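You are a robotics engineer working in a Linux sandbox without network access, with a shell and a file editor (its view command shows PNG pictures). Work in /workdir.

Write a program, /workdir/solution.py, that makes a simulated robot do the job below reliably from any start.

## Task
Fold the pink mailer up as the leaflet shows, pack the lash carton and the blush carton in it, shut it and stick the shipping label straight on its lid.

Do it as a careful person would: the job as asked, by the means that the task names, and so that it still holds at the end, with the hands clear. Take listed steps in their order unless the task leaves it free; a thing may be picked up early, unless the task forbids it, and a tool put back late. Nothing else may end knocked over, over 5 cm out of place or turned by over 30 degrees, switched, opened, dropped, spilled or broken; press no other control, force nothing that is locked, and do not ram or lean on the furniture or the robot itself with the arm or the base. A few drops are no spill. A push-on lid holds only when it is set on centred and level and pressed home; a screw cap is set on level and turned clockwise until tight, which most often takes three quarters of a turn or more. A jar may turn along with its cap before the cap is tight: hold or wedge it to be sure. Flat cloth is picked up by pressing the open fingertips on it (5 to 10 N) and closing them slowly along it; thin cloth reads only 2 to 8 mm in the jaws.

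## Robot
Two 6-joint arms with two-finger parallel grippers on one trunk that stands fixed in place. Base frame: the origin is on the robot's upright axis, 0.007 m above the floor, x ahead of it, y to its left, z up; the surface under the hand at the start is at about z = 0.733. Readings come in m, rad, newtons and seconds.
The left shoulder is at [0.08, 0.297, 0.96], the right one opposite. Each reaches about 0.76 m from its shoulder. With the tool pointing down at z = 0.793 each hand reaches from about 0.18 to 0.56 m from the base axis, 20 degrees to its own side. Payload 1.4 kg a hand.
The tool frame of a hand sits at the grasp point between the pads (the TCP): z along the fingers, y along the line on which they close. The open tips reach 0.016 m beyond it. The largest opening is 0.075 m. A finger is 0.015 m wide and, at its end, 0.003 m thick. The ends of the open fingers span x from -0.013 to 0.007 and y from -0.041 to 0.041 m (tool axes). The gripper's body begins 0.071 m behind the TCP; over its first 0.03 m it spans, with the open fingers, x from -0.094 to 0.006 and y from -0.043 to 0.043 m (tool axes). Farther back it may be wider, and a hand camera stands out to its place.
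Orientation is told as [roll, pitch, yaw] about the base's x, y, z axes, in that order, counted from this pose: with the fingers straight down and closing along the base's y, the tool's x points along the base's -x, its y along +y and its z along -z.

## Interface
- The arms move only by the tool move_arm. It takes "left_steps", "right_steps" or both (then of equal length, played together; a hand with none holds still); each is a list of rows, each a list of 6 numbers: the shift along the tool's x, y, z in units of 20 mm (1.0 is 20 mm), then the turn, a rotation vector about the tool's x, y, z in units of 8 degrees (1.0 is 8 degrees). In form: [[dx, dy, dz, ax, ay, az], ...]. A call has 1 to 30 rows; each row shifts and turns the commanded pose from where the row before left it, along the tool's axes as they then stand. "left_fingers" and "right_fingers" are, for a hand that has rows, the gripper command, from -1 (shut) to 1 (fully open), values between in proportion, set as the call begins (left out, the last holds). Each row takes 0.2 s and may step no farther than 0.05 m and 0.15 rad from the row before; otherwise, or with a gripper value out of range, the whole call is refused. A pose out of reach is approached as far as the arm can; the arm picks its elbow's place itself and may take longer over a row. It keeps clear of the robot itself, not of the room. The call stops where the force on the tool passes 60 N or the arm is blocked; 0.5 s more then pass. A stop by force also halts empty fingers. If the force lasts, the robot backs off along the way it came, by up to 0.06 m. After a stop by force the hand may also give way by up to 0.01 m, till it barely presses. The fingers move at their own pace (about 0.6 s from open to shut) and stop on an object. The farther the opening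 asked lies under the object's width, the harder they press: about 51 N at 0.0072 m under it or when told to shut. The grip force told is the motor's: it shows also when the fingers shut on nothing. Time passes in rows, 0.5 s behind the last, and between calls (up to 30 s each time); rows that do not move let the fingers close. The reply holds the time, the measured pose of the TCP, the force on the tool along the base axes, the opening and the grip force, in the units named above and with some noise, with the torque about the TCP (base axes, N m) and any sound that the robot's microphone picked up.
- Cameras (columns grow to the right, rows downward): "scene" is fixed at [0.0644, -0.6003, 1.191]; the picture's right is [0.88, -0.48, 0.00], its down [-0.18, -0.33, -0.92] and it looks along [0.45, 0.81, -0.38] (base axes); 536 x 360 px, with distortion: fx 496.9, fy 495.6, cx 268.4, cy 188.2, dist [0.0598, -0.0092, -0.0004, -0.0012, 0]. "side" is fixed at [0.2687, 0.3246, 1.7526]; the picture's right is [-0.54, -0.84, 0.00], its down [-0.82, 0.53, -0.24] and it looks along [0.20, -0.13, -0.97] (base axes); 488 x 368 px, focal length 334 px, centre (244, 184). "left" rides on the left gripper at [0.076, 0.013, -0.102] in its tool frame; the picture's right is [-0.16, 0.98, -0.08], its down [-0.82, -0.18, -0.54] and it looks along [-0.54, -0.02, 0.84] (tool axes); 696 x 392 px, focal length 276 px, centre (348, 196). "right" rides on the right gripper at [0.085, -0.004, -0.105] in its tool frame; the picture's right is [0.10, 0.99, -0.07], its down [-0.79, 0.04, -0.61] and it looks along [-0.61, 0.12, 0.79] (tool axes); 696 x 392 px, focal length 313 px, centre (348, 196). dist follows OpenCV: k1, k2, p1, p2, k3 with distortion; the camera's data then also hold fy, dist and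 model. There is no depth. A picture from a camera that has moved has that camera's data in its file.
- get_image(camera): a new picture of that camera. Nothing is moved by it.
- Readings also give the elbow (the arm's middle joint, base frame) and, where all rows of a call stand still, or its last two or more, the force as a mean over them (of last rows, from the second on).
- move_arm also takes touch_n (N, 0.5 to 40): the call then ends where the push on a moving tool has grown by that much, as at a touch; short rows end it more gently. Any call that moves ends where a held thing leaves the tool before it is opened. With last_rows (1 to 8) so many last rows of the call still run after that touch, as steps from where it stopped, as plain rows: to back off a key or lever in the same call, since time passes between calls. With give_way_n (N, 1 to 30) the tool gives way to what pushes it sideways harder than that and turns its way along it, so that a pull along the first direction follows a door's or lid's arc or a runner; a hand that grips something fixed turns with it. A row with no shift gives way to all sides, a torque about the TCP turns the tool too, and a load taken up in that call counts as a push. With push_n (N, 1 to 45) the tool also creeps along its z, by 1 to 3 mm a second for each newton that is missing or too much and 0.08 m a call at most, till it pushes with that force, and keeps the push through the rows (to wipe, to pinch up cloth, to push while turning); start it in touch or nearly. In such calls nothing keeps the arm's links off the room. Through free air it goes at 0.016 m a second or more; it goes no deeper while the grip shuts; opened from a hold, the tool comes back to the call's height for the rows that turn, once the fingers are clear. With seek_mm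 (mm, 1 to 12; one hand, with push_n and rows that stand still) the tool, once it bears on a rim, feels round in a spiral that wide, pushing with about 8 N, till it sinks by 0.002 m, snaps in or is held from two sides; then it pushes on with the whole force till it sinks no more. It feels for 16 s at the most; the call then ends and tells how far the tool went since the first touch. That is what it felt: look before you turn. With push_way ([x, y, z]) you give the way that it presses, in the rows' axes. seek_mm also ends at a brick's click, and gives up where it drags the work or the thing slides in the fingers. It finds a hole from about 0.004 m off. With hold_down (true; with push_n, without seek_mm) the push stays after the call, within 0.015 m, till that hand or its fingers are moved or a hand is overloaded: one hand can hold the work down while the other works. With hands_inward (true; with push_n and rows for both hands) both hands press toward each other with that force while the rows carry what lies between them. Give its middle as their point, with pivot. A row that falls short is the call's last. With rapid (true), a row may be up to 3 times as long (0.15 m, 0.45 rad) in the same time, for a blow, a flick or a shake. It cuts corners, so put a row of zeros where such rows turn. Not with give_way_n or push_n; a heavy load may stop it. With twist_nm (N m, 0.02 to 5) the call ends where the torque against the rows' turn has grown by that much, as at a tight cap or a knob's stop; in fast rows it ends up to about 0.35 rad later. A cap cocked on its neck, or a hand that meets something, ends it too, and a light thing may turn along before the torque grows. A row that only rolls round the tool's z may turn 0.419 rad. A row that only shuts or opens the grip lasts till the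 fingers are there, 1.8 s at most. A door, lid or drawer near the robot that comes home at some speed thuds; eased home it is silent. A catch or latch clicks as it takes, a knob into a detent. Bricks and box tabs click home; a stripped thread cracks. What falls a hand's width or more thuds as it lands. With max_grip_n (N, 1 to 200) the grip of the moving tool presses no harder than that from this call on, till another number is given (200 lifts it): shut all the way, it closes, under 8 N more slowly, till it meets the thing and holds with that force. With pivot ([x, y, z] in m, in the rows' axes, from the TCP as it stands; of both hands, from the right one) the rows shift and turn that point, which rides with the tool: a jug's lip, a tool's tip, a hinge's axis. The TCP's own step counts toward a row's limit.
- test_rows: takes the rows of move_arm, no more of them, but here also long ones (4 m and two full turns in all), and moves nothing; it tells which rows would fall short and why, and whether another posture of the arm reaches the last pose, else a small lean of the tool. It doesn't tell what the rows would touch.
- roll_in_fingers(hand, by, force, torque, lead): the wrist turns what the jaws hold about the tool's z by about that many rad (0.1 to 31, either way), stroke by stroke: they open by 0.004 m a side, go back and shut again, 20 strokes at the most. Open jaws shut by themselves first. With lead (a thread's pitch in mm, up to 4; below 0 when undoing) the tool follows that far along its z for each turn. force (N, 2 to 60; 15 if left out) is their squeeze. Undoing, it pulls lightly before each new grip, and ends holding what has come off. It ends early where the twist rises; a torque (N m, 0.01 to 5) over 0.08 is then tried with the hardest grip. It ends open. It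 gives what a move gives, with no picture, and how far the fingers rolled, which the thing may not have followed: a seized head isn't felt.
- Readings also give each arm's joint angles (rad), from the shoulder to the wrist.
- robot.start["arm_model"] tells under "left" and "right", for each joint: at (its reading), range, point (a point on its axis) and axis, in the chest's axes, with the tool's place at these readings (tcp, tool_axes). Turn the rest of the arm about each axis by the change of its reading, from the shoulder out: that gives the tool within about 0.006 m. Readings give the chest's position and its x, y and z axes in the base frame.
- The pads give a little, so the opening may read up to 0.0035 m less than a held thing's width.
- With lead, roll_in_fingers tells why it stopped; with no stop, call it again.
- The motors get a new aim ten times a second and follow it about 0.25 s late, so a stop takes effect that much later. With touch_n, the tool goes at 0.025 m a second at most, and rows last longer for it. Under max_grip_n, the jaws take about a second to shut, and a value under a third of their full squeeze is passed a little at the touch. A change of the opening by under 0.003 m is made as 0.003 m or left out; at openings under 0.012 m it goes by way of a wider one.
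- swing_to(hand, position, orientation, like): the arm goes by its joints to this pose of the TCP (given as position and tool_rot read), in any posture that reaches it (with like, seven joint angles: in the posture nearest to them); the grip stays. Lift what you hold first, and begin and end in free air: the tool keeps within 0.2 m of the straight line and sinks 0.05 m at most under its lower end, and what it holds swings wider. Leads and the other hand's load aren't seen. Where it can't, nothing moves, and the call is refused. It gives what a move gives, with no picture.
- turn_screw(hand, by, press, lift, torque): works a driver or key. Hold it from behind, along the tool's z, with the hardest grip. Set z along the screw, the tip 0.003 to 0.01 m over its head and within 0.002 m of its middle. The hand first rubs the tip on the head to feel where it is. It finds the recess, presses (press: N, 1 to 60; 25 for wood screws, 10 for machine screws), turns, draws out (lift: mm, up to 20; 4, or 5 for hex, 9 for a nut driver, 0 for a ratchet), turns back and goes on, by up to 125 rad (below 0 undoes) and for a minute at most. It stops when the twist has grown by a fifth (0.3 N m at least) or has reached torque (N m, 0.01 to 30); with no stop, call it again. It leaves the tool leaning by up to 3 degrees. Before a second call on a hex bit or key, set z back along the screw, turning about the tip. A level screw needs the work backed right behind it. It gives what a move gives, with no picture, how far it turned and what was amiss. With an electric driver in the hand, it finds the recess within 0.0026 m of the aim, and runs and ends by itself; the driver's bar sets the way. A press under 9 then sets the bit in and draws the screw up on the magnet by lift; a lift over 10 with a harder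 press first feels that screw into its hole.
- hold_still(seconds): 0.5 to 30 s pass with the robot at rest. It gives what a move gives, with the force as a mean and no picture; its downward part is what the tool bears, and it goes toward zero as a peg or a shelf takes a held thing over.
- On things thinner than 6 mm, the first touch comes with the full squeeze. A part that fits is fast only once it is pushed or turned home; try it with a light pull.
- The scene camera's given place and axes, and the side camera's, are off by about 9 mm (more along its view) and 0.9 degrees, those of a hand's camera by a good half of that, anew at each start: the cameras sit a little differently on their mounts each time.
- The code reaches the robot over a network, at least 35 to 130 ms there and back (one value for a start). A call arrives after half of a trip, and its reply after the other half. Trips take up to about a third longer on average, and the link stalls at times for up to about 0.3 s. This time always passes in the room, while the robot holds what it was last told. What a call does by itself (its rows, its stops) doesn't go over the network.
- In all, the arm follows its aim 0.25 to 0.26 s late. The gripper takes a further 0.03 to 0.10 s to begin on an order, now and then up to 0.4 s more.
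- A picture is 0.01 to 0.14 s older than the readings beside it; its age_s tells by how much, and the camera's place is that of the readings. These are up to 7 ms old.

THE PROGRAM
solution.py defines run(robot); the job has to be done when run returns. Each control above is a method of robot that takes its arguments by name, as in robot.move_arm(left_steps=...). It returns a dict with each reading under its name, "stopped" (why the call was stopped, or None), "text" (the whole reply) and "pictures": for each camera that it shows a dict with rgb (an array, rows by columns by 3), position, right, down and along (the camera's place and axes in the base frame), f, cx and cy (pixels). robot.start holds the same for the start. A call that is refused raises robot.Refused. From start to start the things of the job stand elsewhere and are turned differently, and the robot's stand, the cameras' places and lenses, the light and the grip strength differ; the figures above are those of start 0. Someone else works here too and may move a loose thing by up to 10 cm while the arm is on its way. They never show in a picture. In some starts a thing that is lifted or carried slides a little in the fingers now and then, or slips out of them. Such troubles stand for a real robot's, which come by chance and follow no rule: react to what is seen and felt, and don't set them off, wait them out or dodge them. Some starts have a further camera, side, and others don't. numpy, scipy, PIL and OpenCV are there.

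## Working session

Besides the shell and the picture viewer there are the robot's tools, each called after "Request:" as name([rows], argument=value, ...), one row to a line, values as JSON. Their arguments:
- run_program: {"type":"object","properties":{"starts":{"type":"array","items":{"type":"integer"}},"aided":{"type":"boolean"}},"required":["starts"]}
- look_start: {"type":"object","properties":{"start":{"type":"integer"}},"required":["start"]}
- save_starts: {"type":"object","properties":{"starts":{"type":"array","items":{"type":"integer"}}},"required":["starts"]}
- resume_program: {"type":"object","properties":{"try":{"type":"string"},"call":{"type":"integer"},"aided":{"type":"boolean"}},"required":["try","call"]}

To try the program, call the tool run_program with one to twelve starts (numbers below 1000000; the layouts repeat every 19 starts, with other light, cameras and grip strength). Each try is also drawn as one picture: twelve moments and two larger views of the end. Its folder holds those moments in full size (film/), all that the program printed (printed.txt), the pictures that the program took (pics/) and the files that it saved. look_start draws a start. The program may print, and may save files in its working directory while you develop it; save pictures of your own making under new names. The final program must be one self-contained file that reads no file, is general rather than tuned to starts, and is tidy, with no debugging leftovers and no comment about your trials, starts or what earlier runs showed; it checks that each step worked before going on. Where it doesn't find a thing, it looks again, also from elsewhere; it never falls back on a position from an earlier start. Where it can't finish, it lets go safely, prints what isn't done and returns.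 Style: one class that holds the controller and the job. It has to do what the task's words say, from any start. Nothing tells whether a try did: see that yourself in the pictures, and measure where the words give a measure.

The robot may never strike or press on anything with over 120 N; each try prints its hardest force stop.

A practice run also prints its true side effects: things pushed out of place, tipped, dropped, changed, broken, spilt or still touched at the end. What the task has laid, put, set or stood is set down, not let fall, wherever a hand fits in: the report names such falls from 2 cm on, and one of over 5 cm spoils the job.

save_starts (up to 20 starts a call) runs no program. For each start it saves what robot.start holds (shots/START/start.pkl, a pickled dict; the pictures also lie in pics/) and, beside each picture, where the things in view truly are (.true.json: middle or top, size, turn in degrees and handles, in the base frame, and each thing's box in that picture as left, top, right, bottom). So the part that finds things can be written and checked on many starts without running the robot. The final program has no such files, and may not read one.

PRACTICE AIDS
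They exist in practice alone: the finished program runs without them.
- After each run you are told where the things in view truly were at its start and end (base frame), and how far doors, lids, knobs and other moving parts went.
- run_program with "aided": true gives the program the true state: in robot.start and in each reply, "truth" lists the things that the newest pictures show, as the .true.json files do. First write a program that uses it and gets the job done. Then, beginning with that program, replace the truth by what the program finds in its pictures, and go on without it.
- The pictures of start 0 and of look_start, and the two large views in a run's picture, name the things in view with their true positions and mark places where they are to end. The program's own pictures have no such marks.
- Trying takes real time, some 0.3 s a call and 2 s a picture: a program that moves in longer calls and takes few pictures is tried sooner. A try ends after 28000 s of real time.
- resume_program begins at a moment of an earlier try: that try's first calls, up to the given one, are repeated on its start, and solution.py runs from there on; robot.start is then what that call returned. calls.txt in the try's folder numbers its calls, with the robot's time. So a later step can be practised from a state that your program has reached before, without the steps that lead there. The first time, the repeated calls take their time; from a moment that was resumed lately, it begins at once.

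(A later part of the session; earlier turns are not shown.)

```bash
cd /workdir && sed -n 1,260p src/a_head.py
```

```text
"""Folds a roll-end mailer with two arms, packs two cartons in it, shuts it and labels it.

Lengths are in mm, forces in N and angles in rad unless a name or comment says degrees.
A pose is a 4x4 matrix. The mailer's frame lies on the table under the middle of its floor,
with x toward a side wall, y toward the lid and z up. Its creases' angles are in degrees from flat.
A path point is a pose of the fingertips together with the force and torque that they exert there.
"""
import re
from contextlib import suppress
from functools import cache, partial
from itertools import product

import cv2
import numpy as np
from scipy import ndimage
from scipy.optimize import least_squares, minimize
from scipy.spatial.transform import Rotation

DEG = np.pi / 180
SIDE = {"left": 1, "right": -1}
OTHER = {"left": "right", "right": "left", "lash": "blush", "blush": "lash"}

# The arm: each joint's axis, the link behind it, its range, its motor's stiffness in N mm / rad,
# and how far it gives, unseen by the motor, for each rad that the motor gives.
AXES = (2, 1, 1, 1, 0, 2)
LINKS = np.array([[20, 0, 0], [0, 0, 264], [245, 0, 60], [0, 0, -74], [0, 0, 0], [-44, 0, -166.3]])
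LOW = np.array([-2.58, -1.536, -1.536, -3.107, -1.536, -2.059])
HIGH = np.array([2.58, 2.059, 1.483, -0.035, 1.536, 2.059])
SHOULDER = {hand: np.array([60.0, 300 * side, 960]) for hand, side in SIDE.items()}
STIFFNESS = np.array([80, 80, 80, 10, 10, 10]) * 1e3
GIVE = np.array([0.24, 0.11, 0.04, 0.12, 0.08, 0.1])

DOWN = np.diag([-1.0, 1.0, -1.0])  # the tool's axes with the fingers straight down
TIP = np.array([0.0, 0.0, 16.0])  # the point between the fingertips, in the tool's frame
BASE = np.eye(4)
SLACK = np.zeros((2, 3))  # no force and no torque
HOLD = 12.5  # how hard a hand presses the mailer on the table while the other works
MOST_LEAD = 162  # how far a command may lie beyond the place where the hand presses

# The arm's shape as rows of balls: the frame that carries a row, its first and last ball (x, y, z, radius), its count.
SHAPE = [(frame, np.linspace(first, last, count)) for frame, first, last, count in (
    (6, (0, 0, 10, 6), (-8, 0, -50, 16), 5), (6, (-12, 0, -4, 6), (-79, 0, -55, 10), 5),
    (6, (-85, -35, -67, 11), (-85, 35, -67, 11), 4), (6, (-5, -35, -67, 11), (-5, 35, -67, 11), 4),
    (6, (-45, -33, -67, 13), (-45, 33, -67, 13), 3), (6, (-44, 0, -100, 30), (-44, 0, -166, 33), 4),
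    (6, (92, 0, -115, 20), (92, 0, -115, 20), 1), (6, (65, 0, -112, 8), (0, 0, -108, 8), 4),
    (3, (20, 0, -74, 34), (64, 0, -74, 36), 3), (3, (0, -20, 0, 33), (0, 20, 0, 33), 2),
    (2, (0, 0, 40, 45), (205, 0, 60, 35), 6))]

# Poses of the left hand for calibrating on the blank: x, y, height over the table, roll, pitch, yaw.
SURVEY = ((280, 170, 200, 0, 6, -20), (330, 200, 130, -30, 0, -10), (400, 230, 140, 0, -20, -80),
          (470, 230, 130, 15, 15, -105), (370, 230, 160, -5, 5, -65), (400, 150, 140, -20, -25, 10),
          (300, 160, 130, -10, 18, 25))

# Poses for looking round the table, given in the same way.
ROUNDS = ((400, 380, 200, 0, -25, 0), (270, 400, 195, 0, 8, 20), (420, 200, 200, 0, -30, -20),
          (370, 440, 190, 0, -20, 50), (300, 200, 195, 0, 0, -20))

# The label, how high it lies on its feeder, and the cartons' usual sizes.
LABEL = np.array([(30, -42.5, 0), (30, 42.5, 0), (-30, 42.5, 0), (-30, -42.5, 0)])
FEEDER_HEIGHT = 75
FEEDER_TOP = ((-35, 5), (35, 5), (35, 65), (-35, 65))
CARTONS = {"lash": np.array([96, 45]), "blush": np.array([52, 52])}
CARTON_HEIGHT = 17.5

# The mailer's die cut, the point about which the blank is turned, and how far onto the table it may be slid.
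CARD = 2.7
EAR = 52
LID_TOP = 64.2
HALF_OUTLINE = np.array([
    (12, -119.5), (95, -119.5), (95, -117.5), (123, -115.5), (147, -101.5), (147, -62.5), (144, -58),
    (161.3, -58), (161.3, -53.6), (168, -53.6), (229, -51.3), (229, -40), (231.5, -38), (231.5, -20),
    (229, -18), (229, 18), (231.5, 20), (231.5, 38), (229, 40), (229, 51.3), (168, 53.6), (161.3, 53.6),
    (161.3, 58), (144, 58), (147, 62.5), (147, 101.5), (123, 115.5), (95, 117.5), (91, 119.4), (87.2, 122),
    (98, 124.5), (110, 131.5), (121, 142.5), (131, 155), (140.3, 170), (140.3, 205), (87.2, 222.5),
    (87.2, 229.2), (82, 229.2), (82, 266), (80.5, 273.7), (76.1, 280.1), (69.7, 284.5), (62, 286)])
OUTLINE = np.r_[HALF_OUTLINE, HALF_OUTLINE[::-1] * [-1, 1], [(-9, -113), (-4, -109), (4, -109), (9, -113)]]
OUTLINE = np.c_[OUTLINE, np.full(len(OUTLINE), CARD)]
HUB = np.array([0, 45, 0])
FREE_DEPTH = 460

# Where the right hand passes lower than the feeder's top while it folds its side.
RIGHT_SWEEP = ((300, -125, 0), (335, -34, 0), (320, 56, 0), (275, 175, 0))

# Nooks of the outline that face each other: a fingertip's seat in the one and in the other (x, y, way out in degrees).
NOOKS = [((-114, 124, 166), (114, 124, 14))]
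for far_nook in ((154, 65, 45), (114, 124, 14), (89, 230, 37)):
    NOOKS += [((-154, -65, -135), far_nook), ((154, -65, -45), (-far_nook[0], far_nook[1], 180 - far_nook[2]))]

# Its panels: the one it hangs on, the way from there, how far out its crease lies, and its corners on the blank.
PANELS = {
    "floor": (None, (0, 0), 0, [(-98.2, -56.5), (98.2, -56.5), (98.2, 56.5), (-98.2, 56.5)]),
    "front": ("floor", (0, -1), 56.5, [(95, -56.5), (-95, -56.5), (-95, -119.4), (95, -119.4)]),
    "back": ("floor", (0, 1), 56.5, [(-95, 56.5), (95, 56.5), (95, 119.4), (-95, 119.4)]),
    "lid": ("back", (0, 1), 119.4, [(-87.2, 119.4), (87.2, 119.4), (87.2, 229.2), (-87.2, 229.2)]),
    "tuck": ("lid", (0, 1), 229.2, [(-82, 229.2), (82, 229.2), (82, 270), (76, 281), (66, 286),
                                    (-66, 286), (-76, 281), (-82, 270)]),
    **{f"{side} {name}": (parent.format(side), (-sign, 0), crease, [(-sign * x, y) for x, y in corners])
       for side, sign in SIDE.items() for name, parent, crease, corners in (
           ("front ear", "front", 95, [(95, -59.5), (95, -117.5), (123, -115.5), (147, -101.5), (147, -62.5)]),
           ("back ear", "back", 95, [(95, 59.5), (95, 117.5), (123, 115.5), (147, 101.5), (147, 62.5)]),
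           ("outer", "floor", 98.2, [(98.2, -58), (98.2, 58), (161.3, 58), (161.3, -58)]),
           ("top", "{} outer", 161.3, [(161.3, -53.6), (161.3, 53.6), (168, 53.6), (168, -53.6)]),
           ("inner", "{} top", 168, [(168, -53.6), (168, 53.6), (229, 51.3), (229, -51.3)]),
           ("wing", "lid", 87.2, [(87.2, 222.5), (87.2, 122), (98, 124.5), (110, 131.5), (121, 142.5),
                                  (131, 155), (140.3, 170), (140.3, 205)]))}}

# How far the creases that don't stay within 0 to 100 degrees may be found bent.
SWING = {"ear": (-56, 101), "lid": (-52, 93), "wing": (-12, 113), "tuck": (-12, 113)}


def require(condition, trouble):
    """Ends the present attempt at a stage unless the condition holds."""
    if not condition:
        raise RuntimeError(trouble)


def turn(axis, angle):
    """Rotation matrix about the x, y or z axis (0, 1, 2)."""
    c, s = np.cos(angle), np.sin(angle)
    i, j = (axis + 1) % 3, (axis + 2) % 3
    rot = np.eye(3)
    rot[i, i], rot[i, j], rot[j, i], rot[j, j] = c, -s, s, c
    return rot


def from_rotvec(vec):
    """The rotation matrix of a rotation vector."""
    return cv2.Rodrigues(np.array(vec, float))[0]


def to_rotvec(rot):
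    """The rotation vector of a rotation matrix."""
    return Rotation.from_matrix(rot).as_rotvec()


def pose(place=(0, 0, 0), rot=None):
    """The pose given by a place and a rotation matrix."""
    out = np.eye(4)
    out[:3, 3] = place
    if rot is not None:
        out[:3, :3] = rot
    return out


def nudge(six):
    """The small pose given by a shift and a rotation vector."""
    return pose(six[:3], from_rotvec(six[3:]))


def level_pose(x, y, z, yaw):
    """A pose that is turned about the upright alone."""
    return pose((x, y, z), turn(2, yaw))


def yaw_of(frame):
    """How far a frame is turned about the upright."""
    return np.arctan2(frame[1, 0], frame[0, 0])


def invert(frame):
    """The pose that undoes a pose."""
    return pose(-frame[:3, :3].T @ frame[:3, 3], frame[:3, :3].T)


def carry(frame, points):
    """Where points that are given in a frame lie outside it."""
    return np.asarray(points, float) @ frame[:3, :3].T + frame[:3, 3]


def between(a, b, share):
    """The pose that lies by a share of the straight way from a to b."""
    spin = to_rotvec(a[:3, :3].T @ b[:3, :3])
    return pose(a[:3, 3] + share * (b[:3, 3] - a[:3, 3]), a[:3, :3] @ from_rotvec(share * spin))


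def unit(vec):
    """Vectors scaled to the length 1."""
    vec = np.asarray(vec, float)
    return vec / (np.linalg.norm(vec, axis=-1, keepdims=True) + 1e-12)


def wrap(angle, period=2 * np.pi):
    """The angle nearest to zero that differs from an angle by whole periods."""
    return (angle + period / 2) % period - period / 2


def hand_rot(roll, pitch, yaw):
    """A hand's orientation from angles in degrees, counted from fingers down and closing along y."""
    return turn(2, yaw * DEG) @ turn(1, pitch * DEG) @ turn(0, roll * DEG) @ DOWN


def slant(lean, heading):
    """The direction that leans from straight down toward a heading, both in degrees."""
    return turn(2, heading * DEG) @ [np.sin(lean * DEG), 0, -np.cos(lean * DEG)]


def aimed(along, camera):
    """A hand's orientation from the way its fingers point and the side on which its camera stands."""
    along = unit(along)
    closing = unit(np.cross(along, camera))
    return np.array([np.cross(closing, along), closing, along]).T


def spot(frame, place, rot, push=(0, 0, 0), at=None):
    """A point of a path, given in a frame: the fingertips' pose, and their force and torque for a push at a point."""
    torque = np.zeros(3) if at is None else np.cross(np.subtract(at, place), push)
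    return frame @ pose(place, rot), np.array([push, torque]) @ frame[:3, :3].T


def folded(angles):
    """For each panel, the pose that takes it from the flat blank to where the creases' angles (degrees) put it."""
    frames = {"floor": BASE}
    for name, (parent, way, crease, _) in PANELS.items():
        if parent:
            rot = from_rotvec(np.array([way[1], -way[0], 0]) * angles.get(name, 0) * DEG)
            hinge = np.array([way[0] * crease, way[1] * crease, CARD / 2])
            frames[name] = frames[parent] @ pose(hinge - rot @ hinge, rot)
    return frames


def strip_frame(outer, ridge):
    """The left inner wall's pose for an angle of the outer wall and a bend at the ridge between them."""
    return folded({"left outer": outer, "left top": ridge / 2, "left inner": ridge / 2})["left inner"]


def arm_frames(hand, joints):
    """The frames at the six joints, each turned by its joint, and then the tool's."""
    place, rot, frames = SHOULDER[hand], np.eye(3), []
    for axis, angle, link in zip(AXES, joints, LINKS):
        rot = rot @ turn(axis, angle)
        frames.append(pose(place, rot))
        place = place + rot @ link
    return frames + [pose(place, rot @ DOWN)]


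def arm_joints(hand, tool):
    """The joint angles for a tool pose, and how far they are from their limits (below 0: out of reach)."""
    rot = tool[:3, :3] @ DOWN
    wrist = tool[:3, 3] - rot @ LINKS[5] - SHOULDER[hand]
    yaw = np.arctan2(wrist[1], wrist[0])
    rest = turn(2, -yaw) @ rot
    pitch = np.arctan2(rest[0, 2], rest[2, 2])
    out, up = np.hypot(wrist[0], wrist[1]) - 20 + 74 * np.sin(pitch), wrist[2] + 74 * np.cos(pitch)
    span, upper, fore = np.hypot(out, up), 264, np.hypot(245, 60)
    shoulder = np.arctan2(out, up) - np.arccos(np.clip((upper**2 + span**2 - fore**2) / (2 * upper * span), -1, 1))
    elbow = np.arccos(np.clip((span**2 - upper**2 - fore**2) / (2 * upper * fore), -1, 1)) - np.arctan2(245, 60)
    joints = np.array([yaw, shoulder, elbow, pitch - shoulder - elbow,
                       -np.arcsin(np.clip(rest[1, 2], -1, 1)), np.arctan2(rest[1, 0], rest[1, 1])])
    return joints, min((joints - LOW).min(), (HIGH - joints).min(), (upper + fore - span) / 100)


def on_the_way(hand, a, b, share):
    """A pose between two fingertip poses; a wide turn goes round the way that the arm's joints can."""
    if np.linalg.norm(to_rotvec(a[:3, :3].T @ b[:3, :3])) < 2:
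        return between(a, b, share)
    joints = np.mean([arm_joints(hand, tip @ pose(-TIP))[0] for tip in (a, b)], 0)
    middle = pose((a + b)[:3, 3] / 2, arm_frames(hand, joints)[6][:3, :3])
    return between(a, middle, 2 * share) if share < 0.5 else between(middle, b, 2 * share - 1)
```

```bash
cd /workdir && sed -n 260,330p src/a_head.py; cat > t116.py <<'E'
import pickle,numpy as np,lib as S
from lib import *
n,tag,d=pickle.load(open('runs/143_start1040/state_437_packed.pkl','rb'))
j=MailerJob.__new__(MailerJob); j.__dict__.update(d); j.box=j.places['lid']; print(j.box[:3,3], j.errors['left'])
for lid in(-28,-35,-39,-45):
  for rake in (-35,-20):
    along=turn(1,11*DEG)@slant(90,rake); F=j.panel('left wing',lid=lid,wing=3); s=''
    for back in(75,39,0):
        tip,_=j.near('left',(-108,184,CARD/2)-back*along,along,on=F)
        p=within_reach('left',tip,arm_joints('left',tip@pose(-TIP))[0]); R=invert(j.box@F)@p
        y=R[:3,1]*np.sign(R[2,1])
        s+=f' | low{(R[:3,3]-22*y).round()} up{(R[:3,3]+22*y).round()}'
    print(lid,rake,s,(arm_joints('left',tip@pose(-TIP))[0]/DEG).round(),(to_rotvec((invert(tip)@p)[:3,:3])/DEG).round(),round(body_gap(arm_frames('left',arm_joints('left',tip@pose(-TIP))[0]))))
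E
python3 t116.py
```

```text
def within_reach(hand, tip, joints):
    """The fingertip pose nearest to tip that the arm can take from these joint angles; orientation yields first."""
    if arm_joints(hand, tip @ pose(-TIP))[1] >= 0.07:
        return tip

    def misfit(x):
        gap = invert(tip) @ arm_frames(hand, x)[6] @ pose(TIP)
        return np.r_[gap[:3, 3], 30 * to_rotvec(gap[:3, :3])]

    low, high = np.r_[LOW[:2] + 0.07, -1.0, LOW[3:] + 0.07], HIGH - 0.07
    fit = least_squares(misfit, np.clip(joints, low + 0.01, high - 0.01), bounds=(low, high), max_nfev=20, ftol=1e-3)
    return arm_frames(hand, fit.x)[6] @ pose(TIP)


def arm_balls(frames):
    """Balls (x, y, z, radius) that fill the hand and the forearm."""
    return np.concatenate([np.c_[carry(frames[index], row[:, :3]), row[:, 3]] for index, row in SHAPE])


def ball_gap(some, others):
    """The least gap between two sets of balls."""
    return (np.linalg.norm(some[:, None, :3] - others[:, :3], axis=2) - some[:, None, 3] - others[:, 3]).min()


def block_gap(balls, frame, half):
    """How far the nearest of the balls is from a block, given by its middle's frame and half its size."""
    beyond = np.abs(carry(invert(frame), balls[:, :3])) - half
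    return (np.linalg.norm(np.maximum(beyond, 0), axis=1) + np.minimum(beyond.max(1), 0) - balls[:, 3]).min()


def body_gap(frames):
    """How far the hand is from where the robot's own guard stops it in front of the shoulders."""
    guard = np.c_[carry(frames[6], [(-32, 0, -67), (82, 0, -120), (-44, 0, -185)]), [93, 45, 45]]
    upper_arm = np.c_[np.linspace(frames[0][:3, 3] - [0, 0, 60], frames[2][:3, 3], 8), np.full(8, 30)]
    return min(block_gap(guard, pose((0, 0, 829)), (138, 440, 21)), ball_gap(guard[:2], upper_arm))


def joint_torques(frames, point, force, torque=None):
    """The torque about each joint of a force and a torque that act at a point of the hand."""
    places = np.array([f[:3, 3] for f in frames[:6]])
    axes = np.array([f[:3, axis] for f, axis in zip(frames, AXES)])
    return np.cross(axes, point - places) @ force + (0 if torque is None else axes @ torque)


def true_tool(hand, joints, errors):
    """The tool's pose, given the joints' zero errors (6), the give of elbow and wrist (3) and a shift (3)."""
    frames = arm_frames(hand, joints)
    sag = joint_torques(frames, carry(frames[6], (-44, 0, -105)), np.array([0, 0, -0.011]))
    tool = arm_frames(hand, joints + errors[:6] + np.r_[0, 0, errors[6:9] * (sag[2:5] - [2.5, 0, 0]), 0])[6]
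    tool[:3, 3] += errors[9:12]
    return tool


def camera_pose(picture):
    """A camera's pose as its picture tells it."""
    u, _, v = np.linalg.svd(np.array([picture["right"], picture["down"], picture["along"]]).T)
    return pose(1000 * np.asarray(picture["position"]), u @ v)


def project(view, points, eye=None):
    """Pixels (column, row) and depths of points in a view."""
    local = carry(invert(view["eye"] if eye is None else eye), points)
    depth = np.maximum(local[..., 2], 1)
    u, v = local[..., 0] / depth, local[..., 1] / depth
    if view.get("dist") is not None:
        k1, k2, p1, p2, k3 = view["dist"]
        r = np.minimum(u * u + v * v, 1)
        gain = 1 + r * (k1 + r * (k2 + r * k3))
        u, v = u * gain + 2 * p1 * u * v + p2 * (r + 2 * u * u), v * gain + p1 * (r + 2 * v * v) + 2 * p2 * u * v
    pixels = np.stack([view["f"] * u + view["cx"] - 0.5, view.get("fy", view["f"]) * v + view["cy"] - 0.5], -1)
[445.   70.  739.4] [ 0.1  0.   0.   0.1 -0.   0.   0.   0.   0.   2.9 -0.9 -0.2]
-28 -35  | low[-174.  228.   -8.] up[-162.  225.   34.] | low[-144.  207.  -14.] up[-134.  205.   29.] | low[-112.  184.  -20.] up[-104.  184.   23.] [  0.  65. -51.  -7. -53. -64.] [0. 0. 0.] 156
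-28 -20  | low[-182.  210.   -7.] up[-173.  209.   36.] | low[-148.  197.  -13.] up[-140.  197.   30.] | low[-112.  184.  -20.] up[-104.  184.   23.] [  4.  54. -24. -31. -66. -59.] [0. 0. 0.] 197
-35 -35  | low[-176.  229.   -7.] up[-161.  224.   34.] | low[-146.  208.  -13.] up[-133.  204.   29.] | low[-113.  185.  -20.] up[-103.  183.   23.] [  0.  79. -76.  11. -53. -64.] [-4. -3.  0.] 115
-35 -20  | low[-183.  210.   -6.] up[-171.  209.   36.] | low[-149.  197.  -13.] up[-139.  197.   30.] | low[-112.  184.  -20.] up[-104.  184.   23.] [  4.  64. -41. -17. -66. -58.] [0. 0. 0.] 173
-39 -35  | low[-176.  229.   -7.] up[-160.  224.   34.] | low[-146.  208.  -13.] up[-132.  204.   28.] | low[-114.  185.  -19.] up[-102.  182.   23.] [  0.  80. -76.  14. -53. -64.] [-6. -5.  1.] 108
-39 -20  | low[-183.  210.   -6.] up[-171.  209.   36.] | low[-149.  198.  -13.] up[-139.  197.   30.] | low[-112.  184.  -20.] up[-104.  184.   23.] [  4.  71. -54.  -8. -66. -58.] [0. 0. 0.] 154
-45 -35  | low[-177.  230.   -6.] up[-159.  222.   33.] | low[-147.  209.  -12.] up[-131.  203.   28.] | low[-115.  186.  -19.] up[-101.  181.   22.] [  0.  82. -76.  18. -53. -64.] [-10.  -9.   1.] 98
-45 -20  | low[-184.  211.   -6.] up[-170.  208.   36.] | low[-150.  198.  -13.] up[-138.  196.   30.] | low[-113.  184.  -20.] up[-103.  183.   23.] [  4.  83. -76.   8. -65. -58.] [-2. -2.  0.] 118
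```

```bash
cd /workdir && python3 - <<'E'
from ed import sub
sub('f_lid','''            along = turn(1, (11 - angle / 10) * DEG) @ slant(90, -35)
            return self.near(hand, (-108, 184, CARD / 2) - back * along, along, push=(0, -pull, 0),
                             on=self.panel("left wing", lid=lid, wing=angle))
''','''            way_in = slant(90, -35)
            return self.near(hand, (-108, 184, CARD / 2) - back * way_in, turn(1, (11 - angle / 10) * DEG) @ way_in,
                             push=(0, -pull, 0), on=self.panel("left wing", lid=lid, wing=angle))
''')
sub('f_lid','''        self.go(hand, [self.aside(hand), point(lid, wing, 75), point(lid, wing)], 44, speed=200); status(self, "astride", hand); snap(self, "t")
        self.grip_card(hand, "lid's wing")
''','''        self.go(hand, [self.aside(hand), point(lid, wing, 75)], 64, speed=200)
        self.go(hand, [point(lid, wing)]); status(self, "astride", hand); snap(self, "t")
        self.grip_card(hand, "lid's wing")
''')
sub('e_fold','''        require(1 < self.grip(hand) < 12, f"the {hand} hand missed the {name}")''','''        width = self.grip(hand)
        require(1 < width < 12, f"the {hand} hand missed the {name} (its jaws read {width:.0f} mm)")''')
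E
./b.sh 99; python3 t115.py lid=-42,Y=45 lid=-35,Y=110 lid=-28,Y=30 lid=-46,Y=70; python3 sw2.py v=1 N=32
```

```text
{'lid': -42.0, 'Y': 45.0}
[9 406.8] astride l[0 0 1] F[ 1 -7 -1] w64.0 box[0 0 0] 0 l=-43 BENT{'l': 21} | R.pad>front:5
[11 410.4] upright l[ 5 -1 6] F[-2 5 -0] w2.5 box[ 0 -0 3] 0 tilt2 llw=29 l=9 BENT{'l': 12} | L.pad>left_wing:11
[12 413.7] turned l[-1 1 2] F[-2 -1 0] w2.6 box[-0 -2 0] 1 llw=101 l=-5 | L.pad>left_wing:8
DONE wing1
{'lid': -35.0, 'Y': 110.0}
[9 407.2] astride l[0 1 1] F[-0 1 1] w64.0 box[0 0 0] -0 l=-36 BENT{'l': 19} | R.pad>front:7
[11 410.6] upright l[ 3 -2 3] F[-3 5 -0] w2.6 box[ 0 -0 1] 0 tilt1 llw=29 l=10 BENT{'l': 10} | L.pad>left_wing:11
[12 413.9] turned l[0 1 2] F[-2 -2 0] w2.6 box[ 0 -1 0] 1 llw=102 l=-3 | L.pad>left_wing:8
DONE wing1
{'lid': -28.0, 'Y': 30.0}
[9 406.8] astride l[ 0 -1 1] F[ 0 -4 -0] w64.0 box[0 0 0] 0 l=-29 BENT{'l': 8} | R.pad>front:7
[11 409.8] upright l[ 1 -3 1] F[-2 4 1] w2.6 box[0 0 0] -0 llw=28 l=12 | L.pad>left_wing:10
[12 413.1] turned l[0 0 1] F[-2 -2 0] w2.6 box[ 0 -0 0] 0 llw=102 | L.pad>left_wing:7
DONE wing1
{'lid': -46.0, 'Y': 70.0}
[9 407.2] astride l[0 0 1] F[ 2 -7 -1] w64.0 box[0 0 0] 0 l=-47 BENT{'l': 26} | R.pad>front:7
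[11 410.8] upright l[ 6 -1 8] F[-2 6 -0] w2.6 box[ 0 -1 4] 0 tilt2 llw=28 l=8 BENT{'l': 16} | L.pad>left_wing:18
[12 414.1] turned l[-1 1 2] F[-2 -1 -0] w2.6 box[-0 -2 1] 1 tilt1 llw=101 l=-7 | L.pad>left_wing:9
DONE wing1
['v=1', 'N=32'] ok 32 / 32 lift>5: 0 >15: 0 mean 1.0 xy [433.  36.] [8. 3.] yaw sd 1.6 ghost 0
```

```bash
cd /workdir && python3 - <<'E'
from ed import sub
sub('f_lid','''            way_in = slant(90, -35)
''','''            way_in = slant(90, max(-35, -72 - lid))
''')
E
./b.sh 99; python3 t115.py lid=-42,Y=45 lid=-46,Y=110 lid=-50,Y=30 lid=-46,Y=70; python3 sw2.py v=1 N=32 i0=100
```

```text
{'lid': -42.0, 'Y': 45.0}
[9 406.8] astride l[0 0 1] F[ 2 -7 -0] w64.0 box[0 0 0] 0 l=-43 BENT{'l': 16} | R.pad>front:5
[11 410.2] upright l[ 7 -1 9] F[-2 6 -0] w2.5 box[ 0 -0 4] 0 tilt2 llw=29 l=9 BENT{'l': 8} | L.pad>left_wing:14
[12 413.5] turned l[-1 2 3] F[-2 -0 -0] w2.5 box[ 0 -1 1] 1 tilt1 llw=101 l=-7 | L.pad>left_wing:10
DONE wing1
{'lid': -46.0, 'Y': 110.0}
[9 407.4] astride l[0 1 2] F[-0 2 1] w64.0 box[0 0 0] -0 l=-47 BENT{'l': 21} | R.pad>front:5
[11 411.0] upright l[ 8 -1 12] F[-3 6 0] w2.5 box[ 0 -0 5] 1 tilt3 llw=28 l=8 BENT{'l': 12} | L.pad>left_wing:14
[12 414.3] turned l[-1 2 3] F[-2 -1 0] w2.5 box[ 0 -1 1] 1 tilt1 llw=100 l=-9 | L.pad>left_wing:9
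DONE wing1
{'lid': -50.0, 'Y': 30.0}
[9 407.0] astride l[ 0 -1 1] F[ 2 -7 0] w64.0 box[0 0 0] 0 l=-52 BENT{'l': 14} | R.pad>front:6
[11 410.8] upright l[ 7 0 10] F[-2 6 -0] w2.6 box[-0 1 5] 0 tilt3 llw=29 l=8 BENT{'l': 6} | L.pad>left_wing:14
[12 414.1] turned l[-2 1 2] F[-2 -0 -0] w2.5 box[-1 -1 1] 1 tilt1 llw=101 l=-8 | L.pad>left_wing:9
DONE wing1
{'lid': -46.0, 'Y': 70.0}
[9 407.2] astride l[0 0 1] F[ 3 -7 -0] w64.0 box[0 0 0] 0 l=-47 BENT{'l': 18} | R.pad>front:7
[11 410.8] upright l[ 8 -1 11] F[-2 6 0] w2.5 box[0 0 5] 0 tilt3 llw=28 l=8 BENT{'l': 9} | L.pad>left_wing:12
[12 414.1] turned l[-1 2 3] F[-2 -1 -0] w2.5 box[ 0 -1 1] 1 tilt1 llw=101 l=-8 | L.pad>left_wing:9
DONE wing1
112 OK  lift11 muf=0.3 mu=0.81 muc=0.27 mut=0.72 crease=0.81 hooked 45,113 turn 96,104 out 92,87 shut 92,87
['v=1', 'N=32', 'i0=100'] ok 32 / 32 lift>5: 1 >15: 0 mean 1.0 xy [427.  37.] [7. 3.] yaw sd 1.5 ghost 0
```

```bash
cd /workdir && ./b.sh 99 && rm -rf src_v15 && cp -r src src_v15 && df -h /workdir | tail -1
```

```text
/dev/vda        252G  4.3G   77G   6% /
```

Request:
run_program(starts=[1040,1036,1042,1051,1052,1053,1054,1056,1057,1058,1060,1062], aided=true)

```text
start 1040: the program ran to its end; ended at 922 s after 647 calls; force stops 0; side effects: none; picture: runs/144_start1040/film.png
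truly, at the start (base frame, m): pink mailer middle [0.401, 0.072, 0.741], turned -77.0 degrees; lash carton middle [0.481, 0.36, 0.748], turned -154.0 degrees; pink mailer inside top [0.405, 0.073, 0.742], turned -77.0 degrees; blush carton middle [0.652, 0.398, 0.748], turned 136.0 degrees; shipping label middle [0.524, -0.24, 0.815], turned -49.0 degrees; pink mailer right front ear middle [0.343, -0.064, 0.741], turned to -0.0 degrees (shut 90.0, open 0.0); pink mailer left inner wall middle [0.358, 0.267, 0.741], turned to 0.0 degrees (shut 90.0, open 0.0); pink mailer left wall top middle [0.366, 0.233, 0.741], turned to 0.0 degrees (shut 90.0, open 0.0); pink mailer left front ear middle [0.291, 0.171, 0.741], turned to -0.0 degrees (shut 90.0, open 0.0); pink mailer left outer wall middle [0.373, 0.199, 0.741], turned to -0.0 degrees (shut 90.0, open 0.0); pink mailer right outer wall middle [0.429, -0.055, 0.741], turned to -0.0 degrees (shut 90.0, open 0.0); pink mailer right wall top middle [0.437, -0.089, 0.741], turned to 0.0 degrees (shut 90.0, open 0.0); pink mailer front wall middle [0.316, 0.053, 0.741], turned to 0.0 degrees (shut 90.0, open 0.0); pink mailer right inner wall middle [0.444, -0.122, 0.741], turned to 0.0 degrees (shut 90.0, open 0.0); pink mailer left back ear middle [0.46, 0.208, 0.741], turned to 0.0 degrees (shut 90.0, open 0.0); pink mailer right back ear middle [0.512, -0.026, 0.741], turned to 0.0 degrees (shut 90.0, open 0.0)
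truly, at the end (base frame, m): shipping label middle [0.464, 0.067, 0.803], turned -78.0 degrees; pink mailer left wall top middle [0.444, 0.163, 0.804], turned to 86.1 degrees (shut 90.0, open 0.0); pink mailer right wall top middle [0.484, -0.023, 0.804], turned to 87.5 degrees (shut 90.0, open 0.0); pink mailer left outer wall middle [0.443, 0.166, 0.773], turned to 89.6 degrees (shut 90.0, open 0.0); pink mailer left inner wall middle [0.444, 0.159, 0.773], turned to 93.2 degrees (shut 90.0, open 0.0); pink mailer right outer wall middle [0.485, -0.027, 0.773], turned to 89.6 degrees (shut 90.0, open 0.0); pink mailer right lid wing middle [0.484, -0.016, 0.778], turned to 89.1 degrees (shut 90.0, open 0.0); pink mailer right inner wall middle [0.484, -0.02, 0.773], turned to 91.8 degrees (shut 90.0, open 0.0); label feeder middle [0.555, -0.213, 0.777], turned -48.0 degrees; pink mailer lid middle [0.465, 0.07, 0.802], turned to 91.4 degrees (shut 90.0, open 0.0); pink mailer front wall middle [0.409, 0.057, 0.772], turned to 89.3 degrees (shut 90.0, open 0.0); pink mailer tuck flap middle [0.411, 0.058, 0.771], turned to 88.2 degrees (shut 90.0, open 0.0); pink mailer back wall middle [0.519, 0.082, 0.773], turned to 91.0 degrees (shut 90.0, open 0.0); mailer leaflet middle [0.84, 0.108, 0.872], turned -96.0 degrees
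truly, parts that move: pink mailer right front ear turns from 90 (shut) to 0 (open) degrees: -0 at the start, -1.6 to 167.9 on the way, 89.5 at the end; pink mailer left inner wall turns from 90 (shut) to 0 (open) degrees: 0 at the start, 0 to 108.6 on the way, 93.2 at the end; pink mailer left wall top turns from 90 (shut) to 0 (open) degrees: 0 at the start, 0 to 98.1 on the way, 86.1 at the end; pink mailer left front ear turns from 90 (shut) to 0 (open) degrees: -0 at the start, -0 to 156 on the way, 89.5 at the end; pink mailer left outer wall turns from 90 (shut) to 0 (open) degrees: -0 at the start, -13.2 to 90.4 on the way, 89.6 at the end; pink mailer right outer wall turns from 90 (shut) to 0 (open) degrees: -0 at the start, -0.2 to 90.4 on the way, 89.6 at the end; pink mailer right wall top turns from 90 (shut) to 0 (open) degrees: 0 at the start, 0 to 97.2 on the way, 87.5 at the end; pink mailer front wall turns from 90 (shut) to 0 (open) degrees: 0 at the start, 0 to 120.2 on the way, 89.3 at the end

start 1036: the program ran to its end; ended at 863 s after 686 calls; force stops 0; side effects: none; picture: runs/144_start1036/film.png
truly, at the start (base frame, m): pink mailer middle [0.301, 0.164, 0.749], turned -108.0 degrees; lash carton middle [0.575, 0.371, 0.756], turned 18.0 degrees; pink mailer inside top [0.305, 0.163, 0.751], turned -108.0 degrees; blush carton middle [0.356, 0.461, 0.757], turned -146.0 degrees; shipping label middle [0.512, -0.244, 0.823], turned -78.0 degrees; pink mailer right inner wall middle [0.239, -0.025, 0.749], turned to 0.0 degrees (shut 90.0, open 0.0); pink mailer right wall top middle [0.25, 0.007, 0.749], turned to 0.0 degrees (shut 90.0, open 0.0); pink mailer left outer wall middle [0.341, 0.288,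 0.749], turned to -0.0 degrees (shut 90.0, open 0.0); pink mailer left front ear middle [0.256, 0.305, 0.749], turned to -0.0 degrees (shut 90.0, open 0.0); pink mailer right outer wall middle [0.26, 0.04, 0.749], turned to -0.0 degrees (shut 90.0, open 0.0); pink mailer left wall top middle [0.352, 0.321, 0.749], turned to 0.0 degrees (shut 90.0, open 0.0); pink mailer right back ear middle [0.346, 0.023, 0.749], turned to 0.0 degrees (shut 90.0, open 0.0); pink mailer left inner wall middle [0.363, 0.353, 0.749], turned to 0.0 degrees (shut 90.0, open 0.0); pink mailer left back ear middle [0.42, 0.251, 0.749], turned to 0.0 degrees (shut 90.0, open 0.0); pink mailer right front ear middle [0.181, 0.077, 0.749], turned to -0.0 degrees (shut 90.0, open 0.0); pink mailer front wall middle [0.217, 0.191, 0.749], turned to 0.0 degrees (shut 90.0, open 0.0)
truly, at the end (base frame, m): pink mailer middle [0.445, 0.141, 0.749], turned -159.0 degrees; lash carton middle [0.445, 0.109, 0.759], turned -163.0 degrees; pink mailer inside top [0.446, 0.137, 0.751], turned -159.0 degrees; blush carton middle [0.516, 0.137, 0.76], turned -69.0 degrees; shipping label middle [0.512, -0.244, 0.823], turned -78.0 degrees; pink mailer tuck flap middle [0.424, 0.194, 0.866], turned to 62.3 degrees (shut 90.0, open 0.0); pink mailer front wall middle [0.424, 0.194, 0.781], turned to 89.4 degrees (shut 90.0, open 0.0); pink mailer back wall middle [0.465, 0.089, 0.781], turned to 90.6 degrees (shut 90.0, open 0.0); pink mailer left lid wing middle [0.526, 0.175, 0.827], turned to 88.2 degrees (shut 90.0, open 0.0); pink mailer lid middle [0.449, 0.13, 0.845], turned to 52.7 degrees (shut 90.0, open 0.0); pink mailer right lid wing middle [0.362, 0.111, 0.827], turned to 88.2 degrees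 (shut 90.0, open 0.0); pink mailer right wall top middle [0.356, 0.106, 0.813], turned to 84.9 degrees (shut 90.0, open 0.0); pink mailer right inner wall middle [0.36, 0.108, 0.782], turned to 94.4 degrees (shut 90.0, open 0.0); pink mailer right outer wall middle [0.353, 0.105, 0.781], turned to 89.6 degrees (shut 90.0, open 0.0); pink mailer left inner wall middle [0.53, 0.174, 0.781], turned to 89.7 degrees (shut 90.0, open 0.0); pink mailer left outer wall middle [0.537, 0.177, 0.781], turned to 89.6 degrees (shut 90.0, open 0.0)
truly, parts that move: pink mailer right inner wall turns from 90 (shut) to 0 (open) degrees: 0 at the start, 0 to 108.5 on the way, 94.4 at the end; pink mailer right wall top turns from 90 (shut) to 0 (open) degrees: 0 at the start, 0 to 86 on the way, 84.9 at the end; pink mailer left outer wall turns from 90 (shut) to 0 (open) degrees: -0 at the start, -7.8 to 90.4 on the way, 89.6 at the end; pink mailer left front ear turns from 90 (shut) to 0 (open) degrees: -0 at the start, -0 to 157 on the way, 89.5 at the end; pink mailer right outer wall turns from 90 (shut) to 0 (open) degrees: -0 at the start, -2.4 to 90.4 on the way, 89.6 at the end; pink mailer left wall top turns from 90 (shut) to 0 (open) degrees: 0 at the start, 0 to 99.2 on the way, 89.6 at the end; pink mailer right back ear turns from 90 (shut) to 0 (open) degrees: 0 at the start, -15.8 to 144 on the way, 89.5 at the end; pink mailer left inner wall turns from 90 (shut) to 0 (open) degrees: 0 at the start, 0 to 105.4 on the way, 89.7 at the end
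Trouble while shutting the lid: the tuck flap did not stay in.
Trouble while shutting the lid: the tuck flap did not stay in.
Trouble while shutting the lid: the tuck flap did not stay in.
Trouble while shutting the lid: the tuck flap did not stay in.

start 1042: the program ran to its end; ended at 866 s after 600 calls; force stops 0; side effects: none; picture: runs/144_start1042/film.png
truly, at the start (base frame, m): pink mailer middle [0.403, 0.027, 0.748], turned -72.0 degrees; lash carton middle [0.348, 0.333, 0.755], turned 87.0 degrees; pink mailer inside top [0.407, 0.028, 0.749], turned -72.0 degrees; blush carton middle [0.651, 0.378, 0.755], turned -75.0 degrees; shipping label middle [0.575, -0.238, 0.821], turned -74.0 degrees; pink mailer front wall middle [0.32, -0.001, 0.748], turned to 0.0 degrees (shut 90.0, open 0.0); pink mailer right front ear middle [0.359, -0.114, 0.748], turned to -0.0 degrees (shut 90.0, open 0.0); pink mailer left front ear middle [0.283, 0.113, 0.748], turned to -0.0 degrees (shut 90.0, open 0.0); pink mailer left inner wall middle [0.34, 0.216, 0.748], turned to 0.0 degrees (shut 90.0, open 0.0); pink mailer left wall top middle [0.351, 0.183, 0.748], turned to 0.0 degrees (shut 90.0, open 0.0); pink mailer right outer wall middle [0.444, -0.097, 0.748], turned to -0.0 degrees (shut 90.0, open 0.0); pink mailer left outer wall middle [0.362, 0.15, 0.748], turned to -0.0 degrees (shut 90.0, open 0.0); pink mailer right wall top middle [0.455, -0.13, 0.748], turned to 0.0 degrees (shut 90.0, open 0.0); pink mailer right inner wall middle [0.466, -0.162, 0.748], turned to 0.0 degrees (shut 90.0, open 0.0); pink mailer left back ear middle [0.447, 0.168, 0.748], turned to 0.0 degrees (shut 90.0, open 0.0); pink mailer back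 wall middle [0.487, 0.055, 0.748], turned to -0.0 degrees (shut 90.0, open 0.0)
truly, at the end (base frame, m): shipping label middle [0.419, 0.032, 0.81], turned -91.0 degrees; pink mailer left wall top middle [0.422, 0.125, 0.811], turned to 86.4 degrees (shut 90.0, open 0.0); pink mailer right wall top middle [0.418, -0.066, 0.811], turned to 86.1 degrees (shut 90.0, open 0.0); pink mailer left outer wall middle [0.422, 0.128, 0.78], turned to 89.6 degrees (shut 90.0, open 0.0); pink mailer right outer wall middle [0.418, -0.069, 0.78], turned to 89.6 degrees (shut 90.0, open 0.0); pink mailer left inner wall middle [0.422, 0.121, 0.78], turned to 92.9 degrees (shut 90.0, open 0.0); pink mailer right lid wing middle [0.419, -0.057, 0.785], turned to 91.2 degrees (shut 90.0, open 0.0); pink mailer right inner wall middle [0.418, -0.062, 0.78], turned to 93.3 degrees (shut 90.0, open 0.0); pink mailer lid middle [0.42, 0.03, 0.808], turned to 91.4 degrees (shut 90.0, open 0.0); pink mailer tuck flap middle [0.366, 0.031, 0.778], turned to 88.2 degrees (shut 90.0, open 0.0); pink mailer front wall middle [0.363, 0.031, 0.779], turned to 89.2 degrees (shut 90.0, open 0.0); pink mailer back wall middle [0.476, 0.029, 0.779], turned to 91.0 degrees (shut 90.0, open 0.0); label feeder middle [0.614, -0.227, 0.784], turned -74.0 degrees; mailer leaflet middle [0.804, 0.042, 0.879], turned -90.0 degrees
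truly, parts that move: pink mailer front wall turns from 90 (shut) to 0 (open) degrees: 0 at the start, 0 to 124.9 on the way, 89.2 at the end; pink mailer right front ear turns from 90 (shut) to 0 (open) degrees: -0 at the start, -2.1 to 164.8 on the way, 89.5 at the end; pink mailer left front ear turns from 90 (shut) to 0 (open) degrees: -0 at the start, -0 to 154.9 on the way, 89.5 at the end; pink mailer left inner wall turns from 90 (shut) to 0 (open) degrees: 0 at the start, -0.7 to 108.6 on the way, 92.9 at the end; pink mailer left wall top turns from 90 (shut) to 0 (open) degrees: 0 at the start, -0.6 to 98.1 on the way, 86.4 at the end; pink mailer right outer wall turns from 90 (shut) to 0 (open) degrees: -0 at the start, -1.3 to 90.4 on the way, 89.6 at the end; pink mailer left outer wall turns from 90 (shut) to 0 (open) degrees: -0 at the start, -11.1 to 90.4 on the way, 89.6 at the end; pink mailer right wall top turns from 90 (shut) to 0 (open) degrees: 0 at the start, 0 to 97.5 on the way, 86.1 at the end

start 1051: the program ran to its end; ended at 933 s after 647 calls; force stops 0; side effects: none; picture: runs/144_start1051/film.png
truly, at the start (base frame, m): pink mailer middle [0.543, -0.074, 0.745], turned 85.0 degrees; lash carton middle [0.442, 0.169, 0.751], turned 150.0 degrees; pink mailer inside top [0.539, -0.074, 0.746], turned 85.0 degrees; blush carton middle [0.713, 0.104, 0.752], turned -174.0 degrees; shipping label middle [0.279, -0.461, 0.818], turned -108.0 degrees; pink mailer left lid wing middle [0.359, -0.17, 0.745], turned to 0.0 degrees (shut 90.0, open 0.0); pink mailer left back ear middle [0.446, -0.187, 0.745], turned to 0.0 degrees (shut 90.0, open 0.0); pink mailer lid middle [0.369, -0.06, 0.745],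 turned to -0.0 degrees (shut 90.0, open 0.0); pink mailer tuck flap middle [0.286, -0.053, 0.745], turned to -0.0 degrees (shut 90.0, open 0.0); pink mailer back wall middle [0.455, -0.067, 0.745], turned to -0.0 degrees (shut 90.0, open 0.0); pink mailer left outer wall middle [0.532, -0.204, 0.745], turned to -0.0 degrees (shut 90.0, open 0.0); pink mailer left wall top middle [0.529, -0.239, 0.745], turned to 0.0 degrees (shut 90.0, open 0.0); pink mailer left inner wall middle [0.526, -0.273, 0.745], turned to 0.0 degrees (shut 90.0, open 0.0); pink mailer right lid wing middle [0.378, 0.05, 0.745], turned to 0.0 degrees (shut 90.0, open 0.0); label feeder middle [0.317, -0.473, 0.781], turned -108.0 degrees; pink mailer right back ear middle [0.467, 0.052, 0.745], turned to 0.0 degrees (shut 90.0, open 0.0)
truly, at the end (base frame, m): shipping label middle [0.433, 0.019, 0.807], turned -73.0 degrees; pink mailer left wall top middle [0.413, 0.11, 0.808], turned to 85.7 degrees (shut 90.0, open 0.0); pink mailer right wall top middle [0.464, -0.074, 0.808], turned to 85.5 degrees (shut 90.0, open 0.0); pink mailer left outer wall middle [0.412, 0.113, 0.776], turned to 89.6 degrees (shut 90.0, open 0.0); pink mailer right outer wall middle [0.465, -0.077, 0.776], turned to 89.6 degrees (shut 90.0, open 0.0); pink mailer right lid wing middle [0.462, -0.065, 0.782], turned to 91.0 degrees (shut 90.0, open 0.0); pink mailer left inner wall middle [0.414, 0.106, 0.777], turned to 93.6 degrees (shut 90.0, open 0.0); pink mailer right inner wall middle [0.463, -0.07, 0.777], turned to 93.9 degrees (shut 90.0, open 0.0); pink mailer lid middle [0.439, 0.018, 0.805], turned to 91.3 degrees (shut 90.0, open 0.0); pink mailer front wall middle [0.384, 0.003, 0.776], turned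 to 89.3 degrees (shut 90.0, open 0.0); pink mailer tuck flap middle [0.386, 0.004, 0.775], turned to 88.3 degrees (shut 90.0, open 0.0); pink mailer back wall middle [0.492, 0.033, 0.776], turned to 91.1 degrees (shut 90.0, open 0.0); label feeder middle [0.317, -0.474, 0.781], turned -108.0 degrees; mailer leaflet middle [0.826, -0.167, 0.876], turned -104.0 degrees
truly, parts that move: pink mailer left lid wing turns from 90 (shut) to 0 (open) degrees: 0 at the start, 0 to 167.9 on the way, 90.8 at the end; pink mailer left back ear turns from 90 (shut) to 0 (open) degrees: 0 at the start, -78.8 to 172 on the way, 89.5 at the end; pink mailer lid turns from 90 (shut) to 0 (open) degrees: -0 at the start, -69.9 to 91.5 on the way, 91.3 at the end; pink mailer tuck flap turns from 90 (shut) to 0 (open) degrees: -0 at the start, -0 to 119.2 on the way, 88.3 at the end; pink mailer back wall turns from 90 (shut) to 0 (open) degrees: -0 at the start, -0 to 162.5 on the way, 91.1 at the end; pink mailer left outer wall turns from 90 (shut) to 0 (open) degrees: -0 at the start, -12.8 to 90.4 on the way, 89.6 at the end; pink mailer left wall top turns from 90 (shut) to 0 (open) degrees: 0 at the start, 0 to 98.1 on the way, 85.7 at the end; pink mailer left inner wall turns from 90 (shut) to 0 (open) degrees: 0 at the start, 0 to 108.8 on the way, 93.6 at the end

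start 1052: the program ran to its end; ended at 810 s after 591 calls; force stops 0; side effects: none; picture: runs/144_start1052/film.png
truly, at the start (base frame, m): pink mailer middle [0.438, 0.067, 0.744], turned -120.0 degrees; lash carton middle [0.371, 0.335, 0.751], turned 91.0 degrees; pink mailer inside top [0.442, 0.065, 0.745], turned -120.0 degrees; blush carton middle [0.466, 0.375, 0.751], turned -131.0 degrees; shipping label middle [0.464, -0.27, 0.817], turned -65.0 degrees; pink mailer left front ear middle [0.423, 0.215, 0.744], turned to -0.0 degrees (shut 90.0, open 0.0); pink mailer right front ear middle [0.303, 0.007, 0.744], turned to -0.0 degrees (shut 90.0, open 0.0); pink mailer right inner wall middle [0.339, -0.105, 0.744], turned to 0.0 degrees (shut 90.0, open 0.0); pink mailer right wall top middle [0.356, -0.075, 0.744], turned to 0.0 degrees (shut 90.0, open 0.0); pink mailer right outer wall middle [0.373, -0.045, 0.744], turned to -0.0 degrees (shut 90.0, open 0.0); pink mailer front wall middle [0.362, 0.111, 0.744], turned to 0.0 degrees (shut 90.0, open 0.0); pink mailer left wall top middle [0.521, 0.21, 0.744], turned to 0.0 degrees (shut 90.0, open 0.0); pink mailer left outer wall middle [0.503, 0.18, 0.744], turned to -0.0 degrees (shut 90.0, open 0.0); pink mailer left inner wall middle [0.538, 0.24, 0.744], turned to 0.0 degrees (shut 90.0, open 0.0); pink mailer right back ear middle [0.453, -0.08, 0.744], turned to 0.0 degrees (shut 90.0, open 0.0); pink mailer left back ear middle [0.573, 0.128, 0.744], turned to 0.0 degrees (shut 90.0, open 0.0)
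truly, at the end (base frame, m): shipping label middle [0.423, 0.045, 0.806], turned -90.0 degrees; pink mailer left wall top middle [0.421, 0.142, 0.807], turned to 86.4 degrees (shut 90.0, open 0.0); pink mailer right wall top middle [0.417, -0.048, 0.807], turned to 84.4 degrees (shut 90.0, open 0.0); pink mailer left outer wall middle [0.421, 0.145, 0.775], turned to 89.6 degrees (shut 90.0, open 0.0); pink mailer right outer wall middle [0.417, -0.052, 0.775], turned to 89.6 degrees (shut 90.0, open 0.0); pink mailer left inner wall middle [0.421, 0.138, 0.776], turned to 92.9 degrees (shut 90.0, open 0.0); pink mailer right lid wing middle [0.418, -0.04, 0.781], turned to 89.1 degrees (shut 90.0, open 0.0); pink mailer right inner wall middle [0.417, -0.044, 0.776], turned to 95.0 degrees (shut 90.0, open 0.0); label feeder middle [0.501, -0.253, 0.78], turned -65.0 degrees; pink mailer lid middle [0.42, 0.047, 0.804], turned to 91.4 degrees (shut 90.0, open 0.0); pink mailer tuck flap middle [0.365, 0.048, 0.774], turned to 88.2 degrees (shut 90.0, open 0.0); pink mailer front wall middle [0.362, 0.048, 0.775], turned to 89.3 degrees (shut 90.0, open 0.0); pink mailer back wall middle [0.475, 0.046, 0.775], turned to 91.0 degrees (shut 90.0, open 0.0)
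truly, parts that move: pink mailer left front ear turns from 90 (shut) to 0 (open) degrees: -0 at the start, -0 to 156.4 on the way, 89.5 at the end; pink mailer right front ear turns from 90 (shut) to 0 (open) degrees: -0 at the start, -1.7 to 168.6 on the way, 89.5 at the end; pink mailer right inner wall turns from 90 (shut) to 0 (open) degrees: 0 at the start, 0 to 110.1 on the way, 95 at the end; pink mailer right wall top turns from 90 (shut) to 0 (open) degrees: 0 at the start, 0 to 91.1 on the way, 84.4 at the end; pink mailer right outer wall turns from 90 (shut) to 0 (open) degrees: -0 at the start, -0.8 to 90.4 on the way, 89.6 at the end; pink mailer front wall turns from 90 (shut) to 0 (open) degrees: 0 at the start, 0 to 121 on the way, 89.3 at the end; pink mailer left wall top turns from 90 (shut) to 0 (open) degrees: 0 at the start, 0 to 99.3 on the way, 86.4 at the end; pink mailer left outer wall turns from 90 (shut) to 0 (open) degrees: -0 at the start, -13.8 to 90.4 on the way, 89.6 at the end

start 1053: the program ran to its end; ended at 855 s after 620 calls; force stops 0; side effects: none; picture: runs/144_start1053/film.png
truly, at the start (base frame, m): pink mailer middle [0.439, 0.029, 0.739], turned -67.0 degrees; lash carton middle [0.352, 0.321, 0.745], turned -5.0 degrees; pink mailer inside top [0.443, 0.03, 0.74], turned -67.0 degrees; blush carton middle [0.463, 0.28, 0.747], turned 39.0 degrees; shipping label middle [0.562, -0.421, 0.812], turned -58.0 degrees; pink mailer right front ear middle [0.407, -0.115, 0.739], turned to -0.0 degrees (shut 90.0, open 0.0); pink mailer front wall middle [0.359, -0.006, 0.739], turned to 0.0 degrees (shut 90.0, open 0.0); pink mailer left inner wall middle [0.361, 0.212, 0.739], turned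 to 0.0 degrees (shut 90.0, open 0.0); pink mailer left front ear middle [0.312, 0.105, 0.739], turned to -0.0 degrees (shut 90.0, open 0.0); pink mailer left wall top middle [0.374, 0.181, 0.739], turned to 0.0 degrees (shut 90.0, open 0.0); pink mailer left outer wall middle [0.388, 0.148, 0.739], turned to -0.0 degrees (shut 90.0, open 0.0); pink mailer right outer wall middle [0.49, -0.091, 0.739], turned to -0.0 degrees (shut 90.0, open 0.0); pink mailer right wall top middle [0.504, -0.123, 0.739], turned to 0.0 degrees (shut 90.0, open 0.0); pink mailer right inner wall middle [0.517, -0.154, 0.739], turned to 0.0 degrees (shut 90.0, open 0.0); pink mailer left back ear middle [0.472, 0.173, 0.739], turned to 0.0 degrees (shut 90.0, open 0.0); pink mailer right back ear middle [0.566, -0.047, 0.739], turned to 0.0 degrees (shut 90.0, open 0.0)
truly, at the end (base frame, m): shipping label middle [0.425, 0.024, 0.801], turned -89.0 degrees; pink mailer left wall top middle [0.422, 0.121, 0.802], turned to 86.1 degrees (shut 90.0, open 0.0); pink mailer right wall top middle [0.427, -0.069, 0.802], turned to 87.9 degrees (shut 90.0, open 0.0); pink mailer left outer wall middle [0.422, 0.125, 0.77], turned to 89.6 degrees (shut 90.0, open 0.0); pink mailer left inner wall middle [0.422, 0.117, 0.771], turned to 93.3 degrees (shut 90.0, open 0.0); pink mailer right outer wall middle [0.428, -0.072, 0.77], turned to 89.6 degrees (shut 90.0, open 0.0); pink mailer right lid wing middle [0.428, -0.061, 0.776], turned to 89.1 degrees (shut 90.0, open 0.0); pink mailer right inner wall middle [0.427, -0.065, 0.771], turned to 91.4 degrees (shut 90.0, open 0.0); pink mailer lid middle [0.425, 0.026, 0.799], turned to 91.4 degrees (shut 90.0, open 0.0); pink mailer front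 wall middle [0.368, 0.024, 0.77], turned to 89.4 degrees (shut 90.0, open 0.0); pink mailer tuck flap middle [0.371, 0.024, 0.769], turned to 88.2 degrees (shut 90.0, open 0.0); pink mailer back wall middle [0.48, 0.028, 0.77], turned to 91.0 degrees (shut 90.0, open 0.0); label feeder middle [0.596, -0.399, 0.775], turned -58.0 degrees
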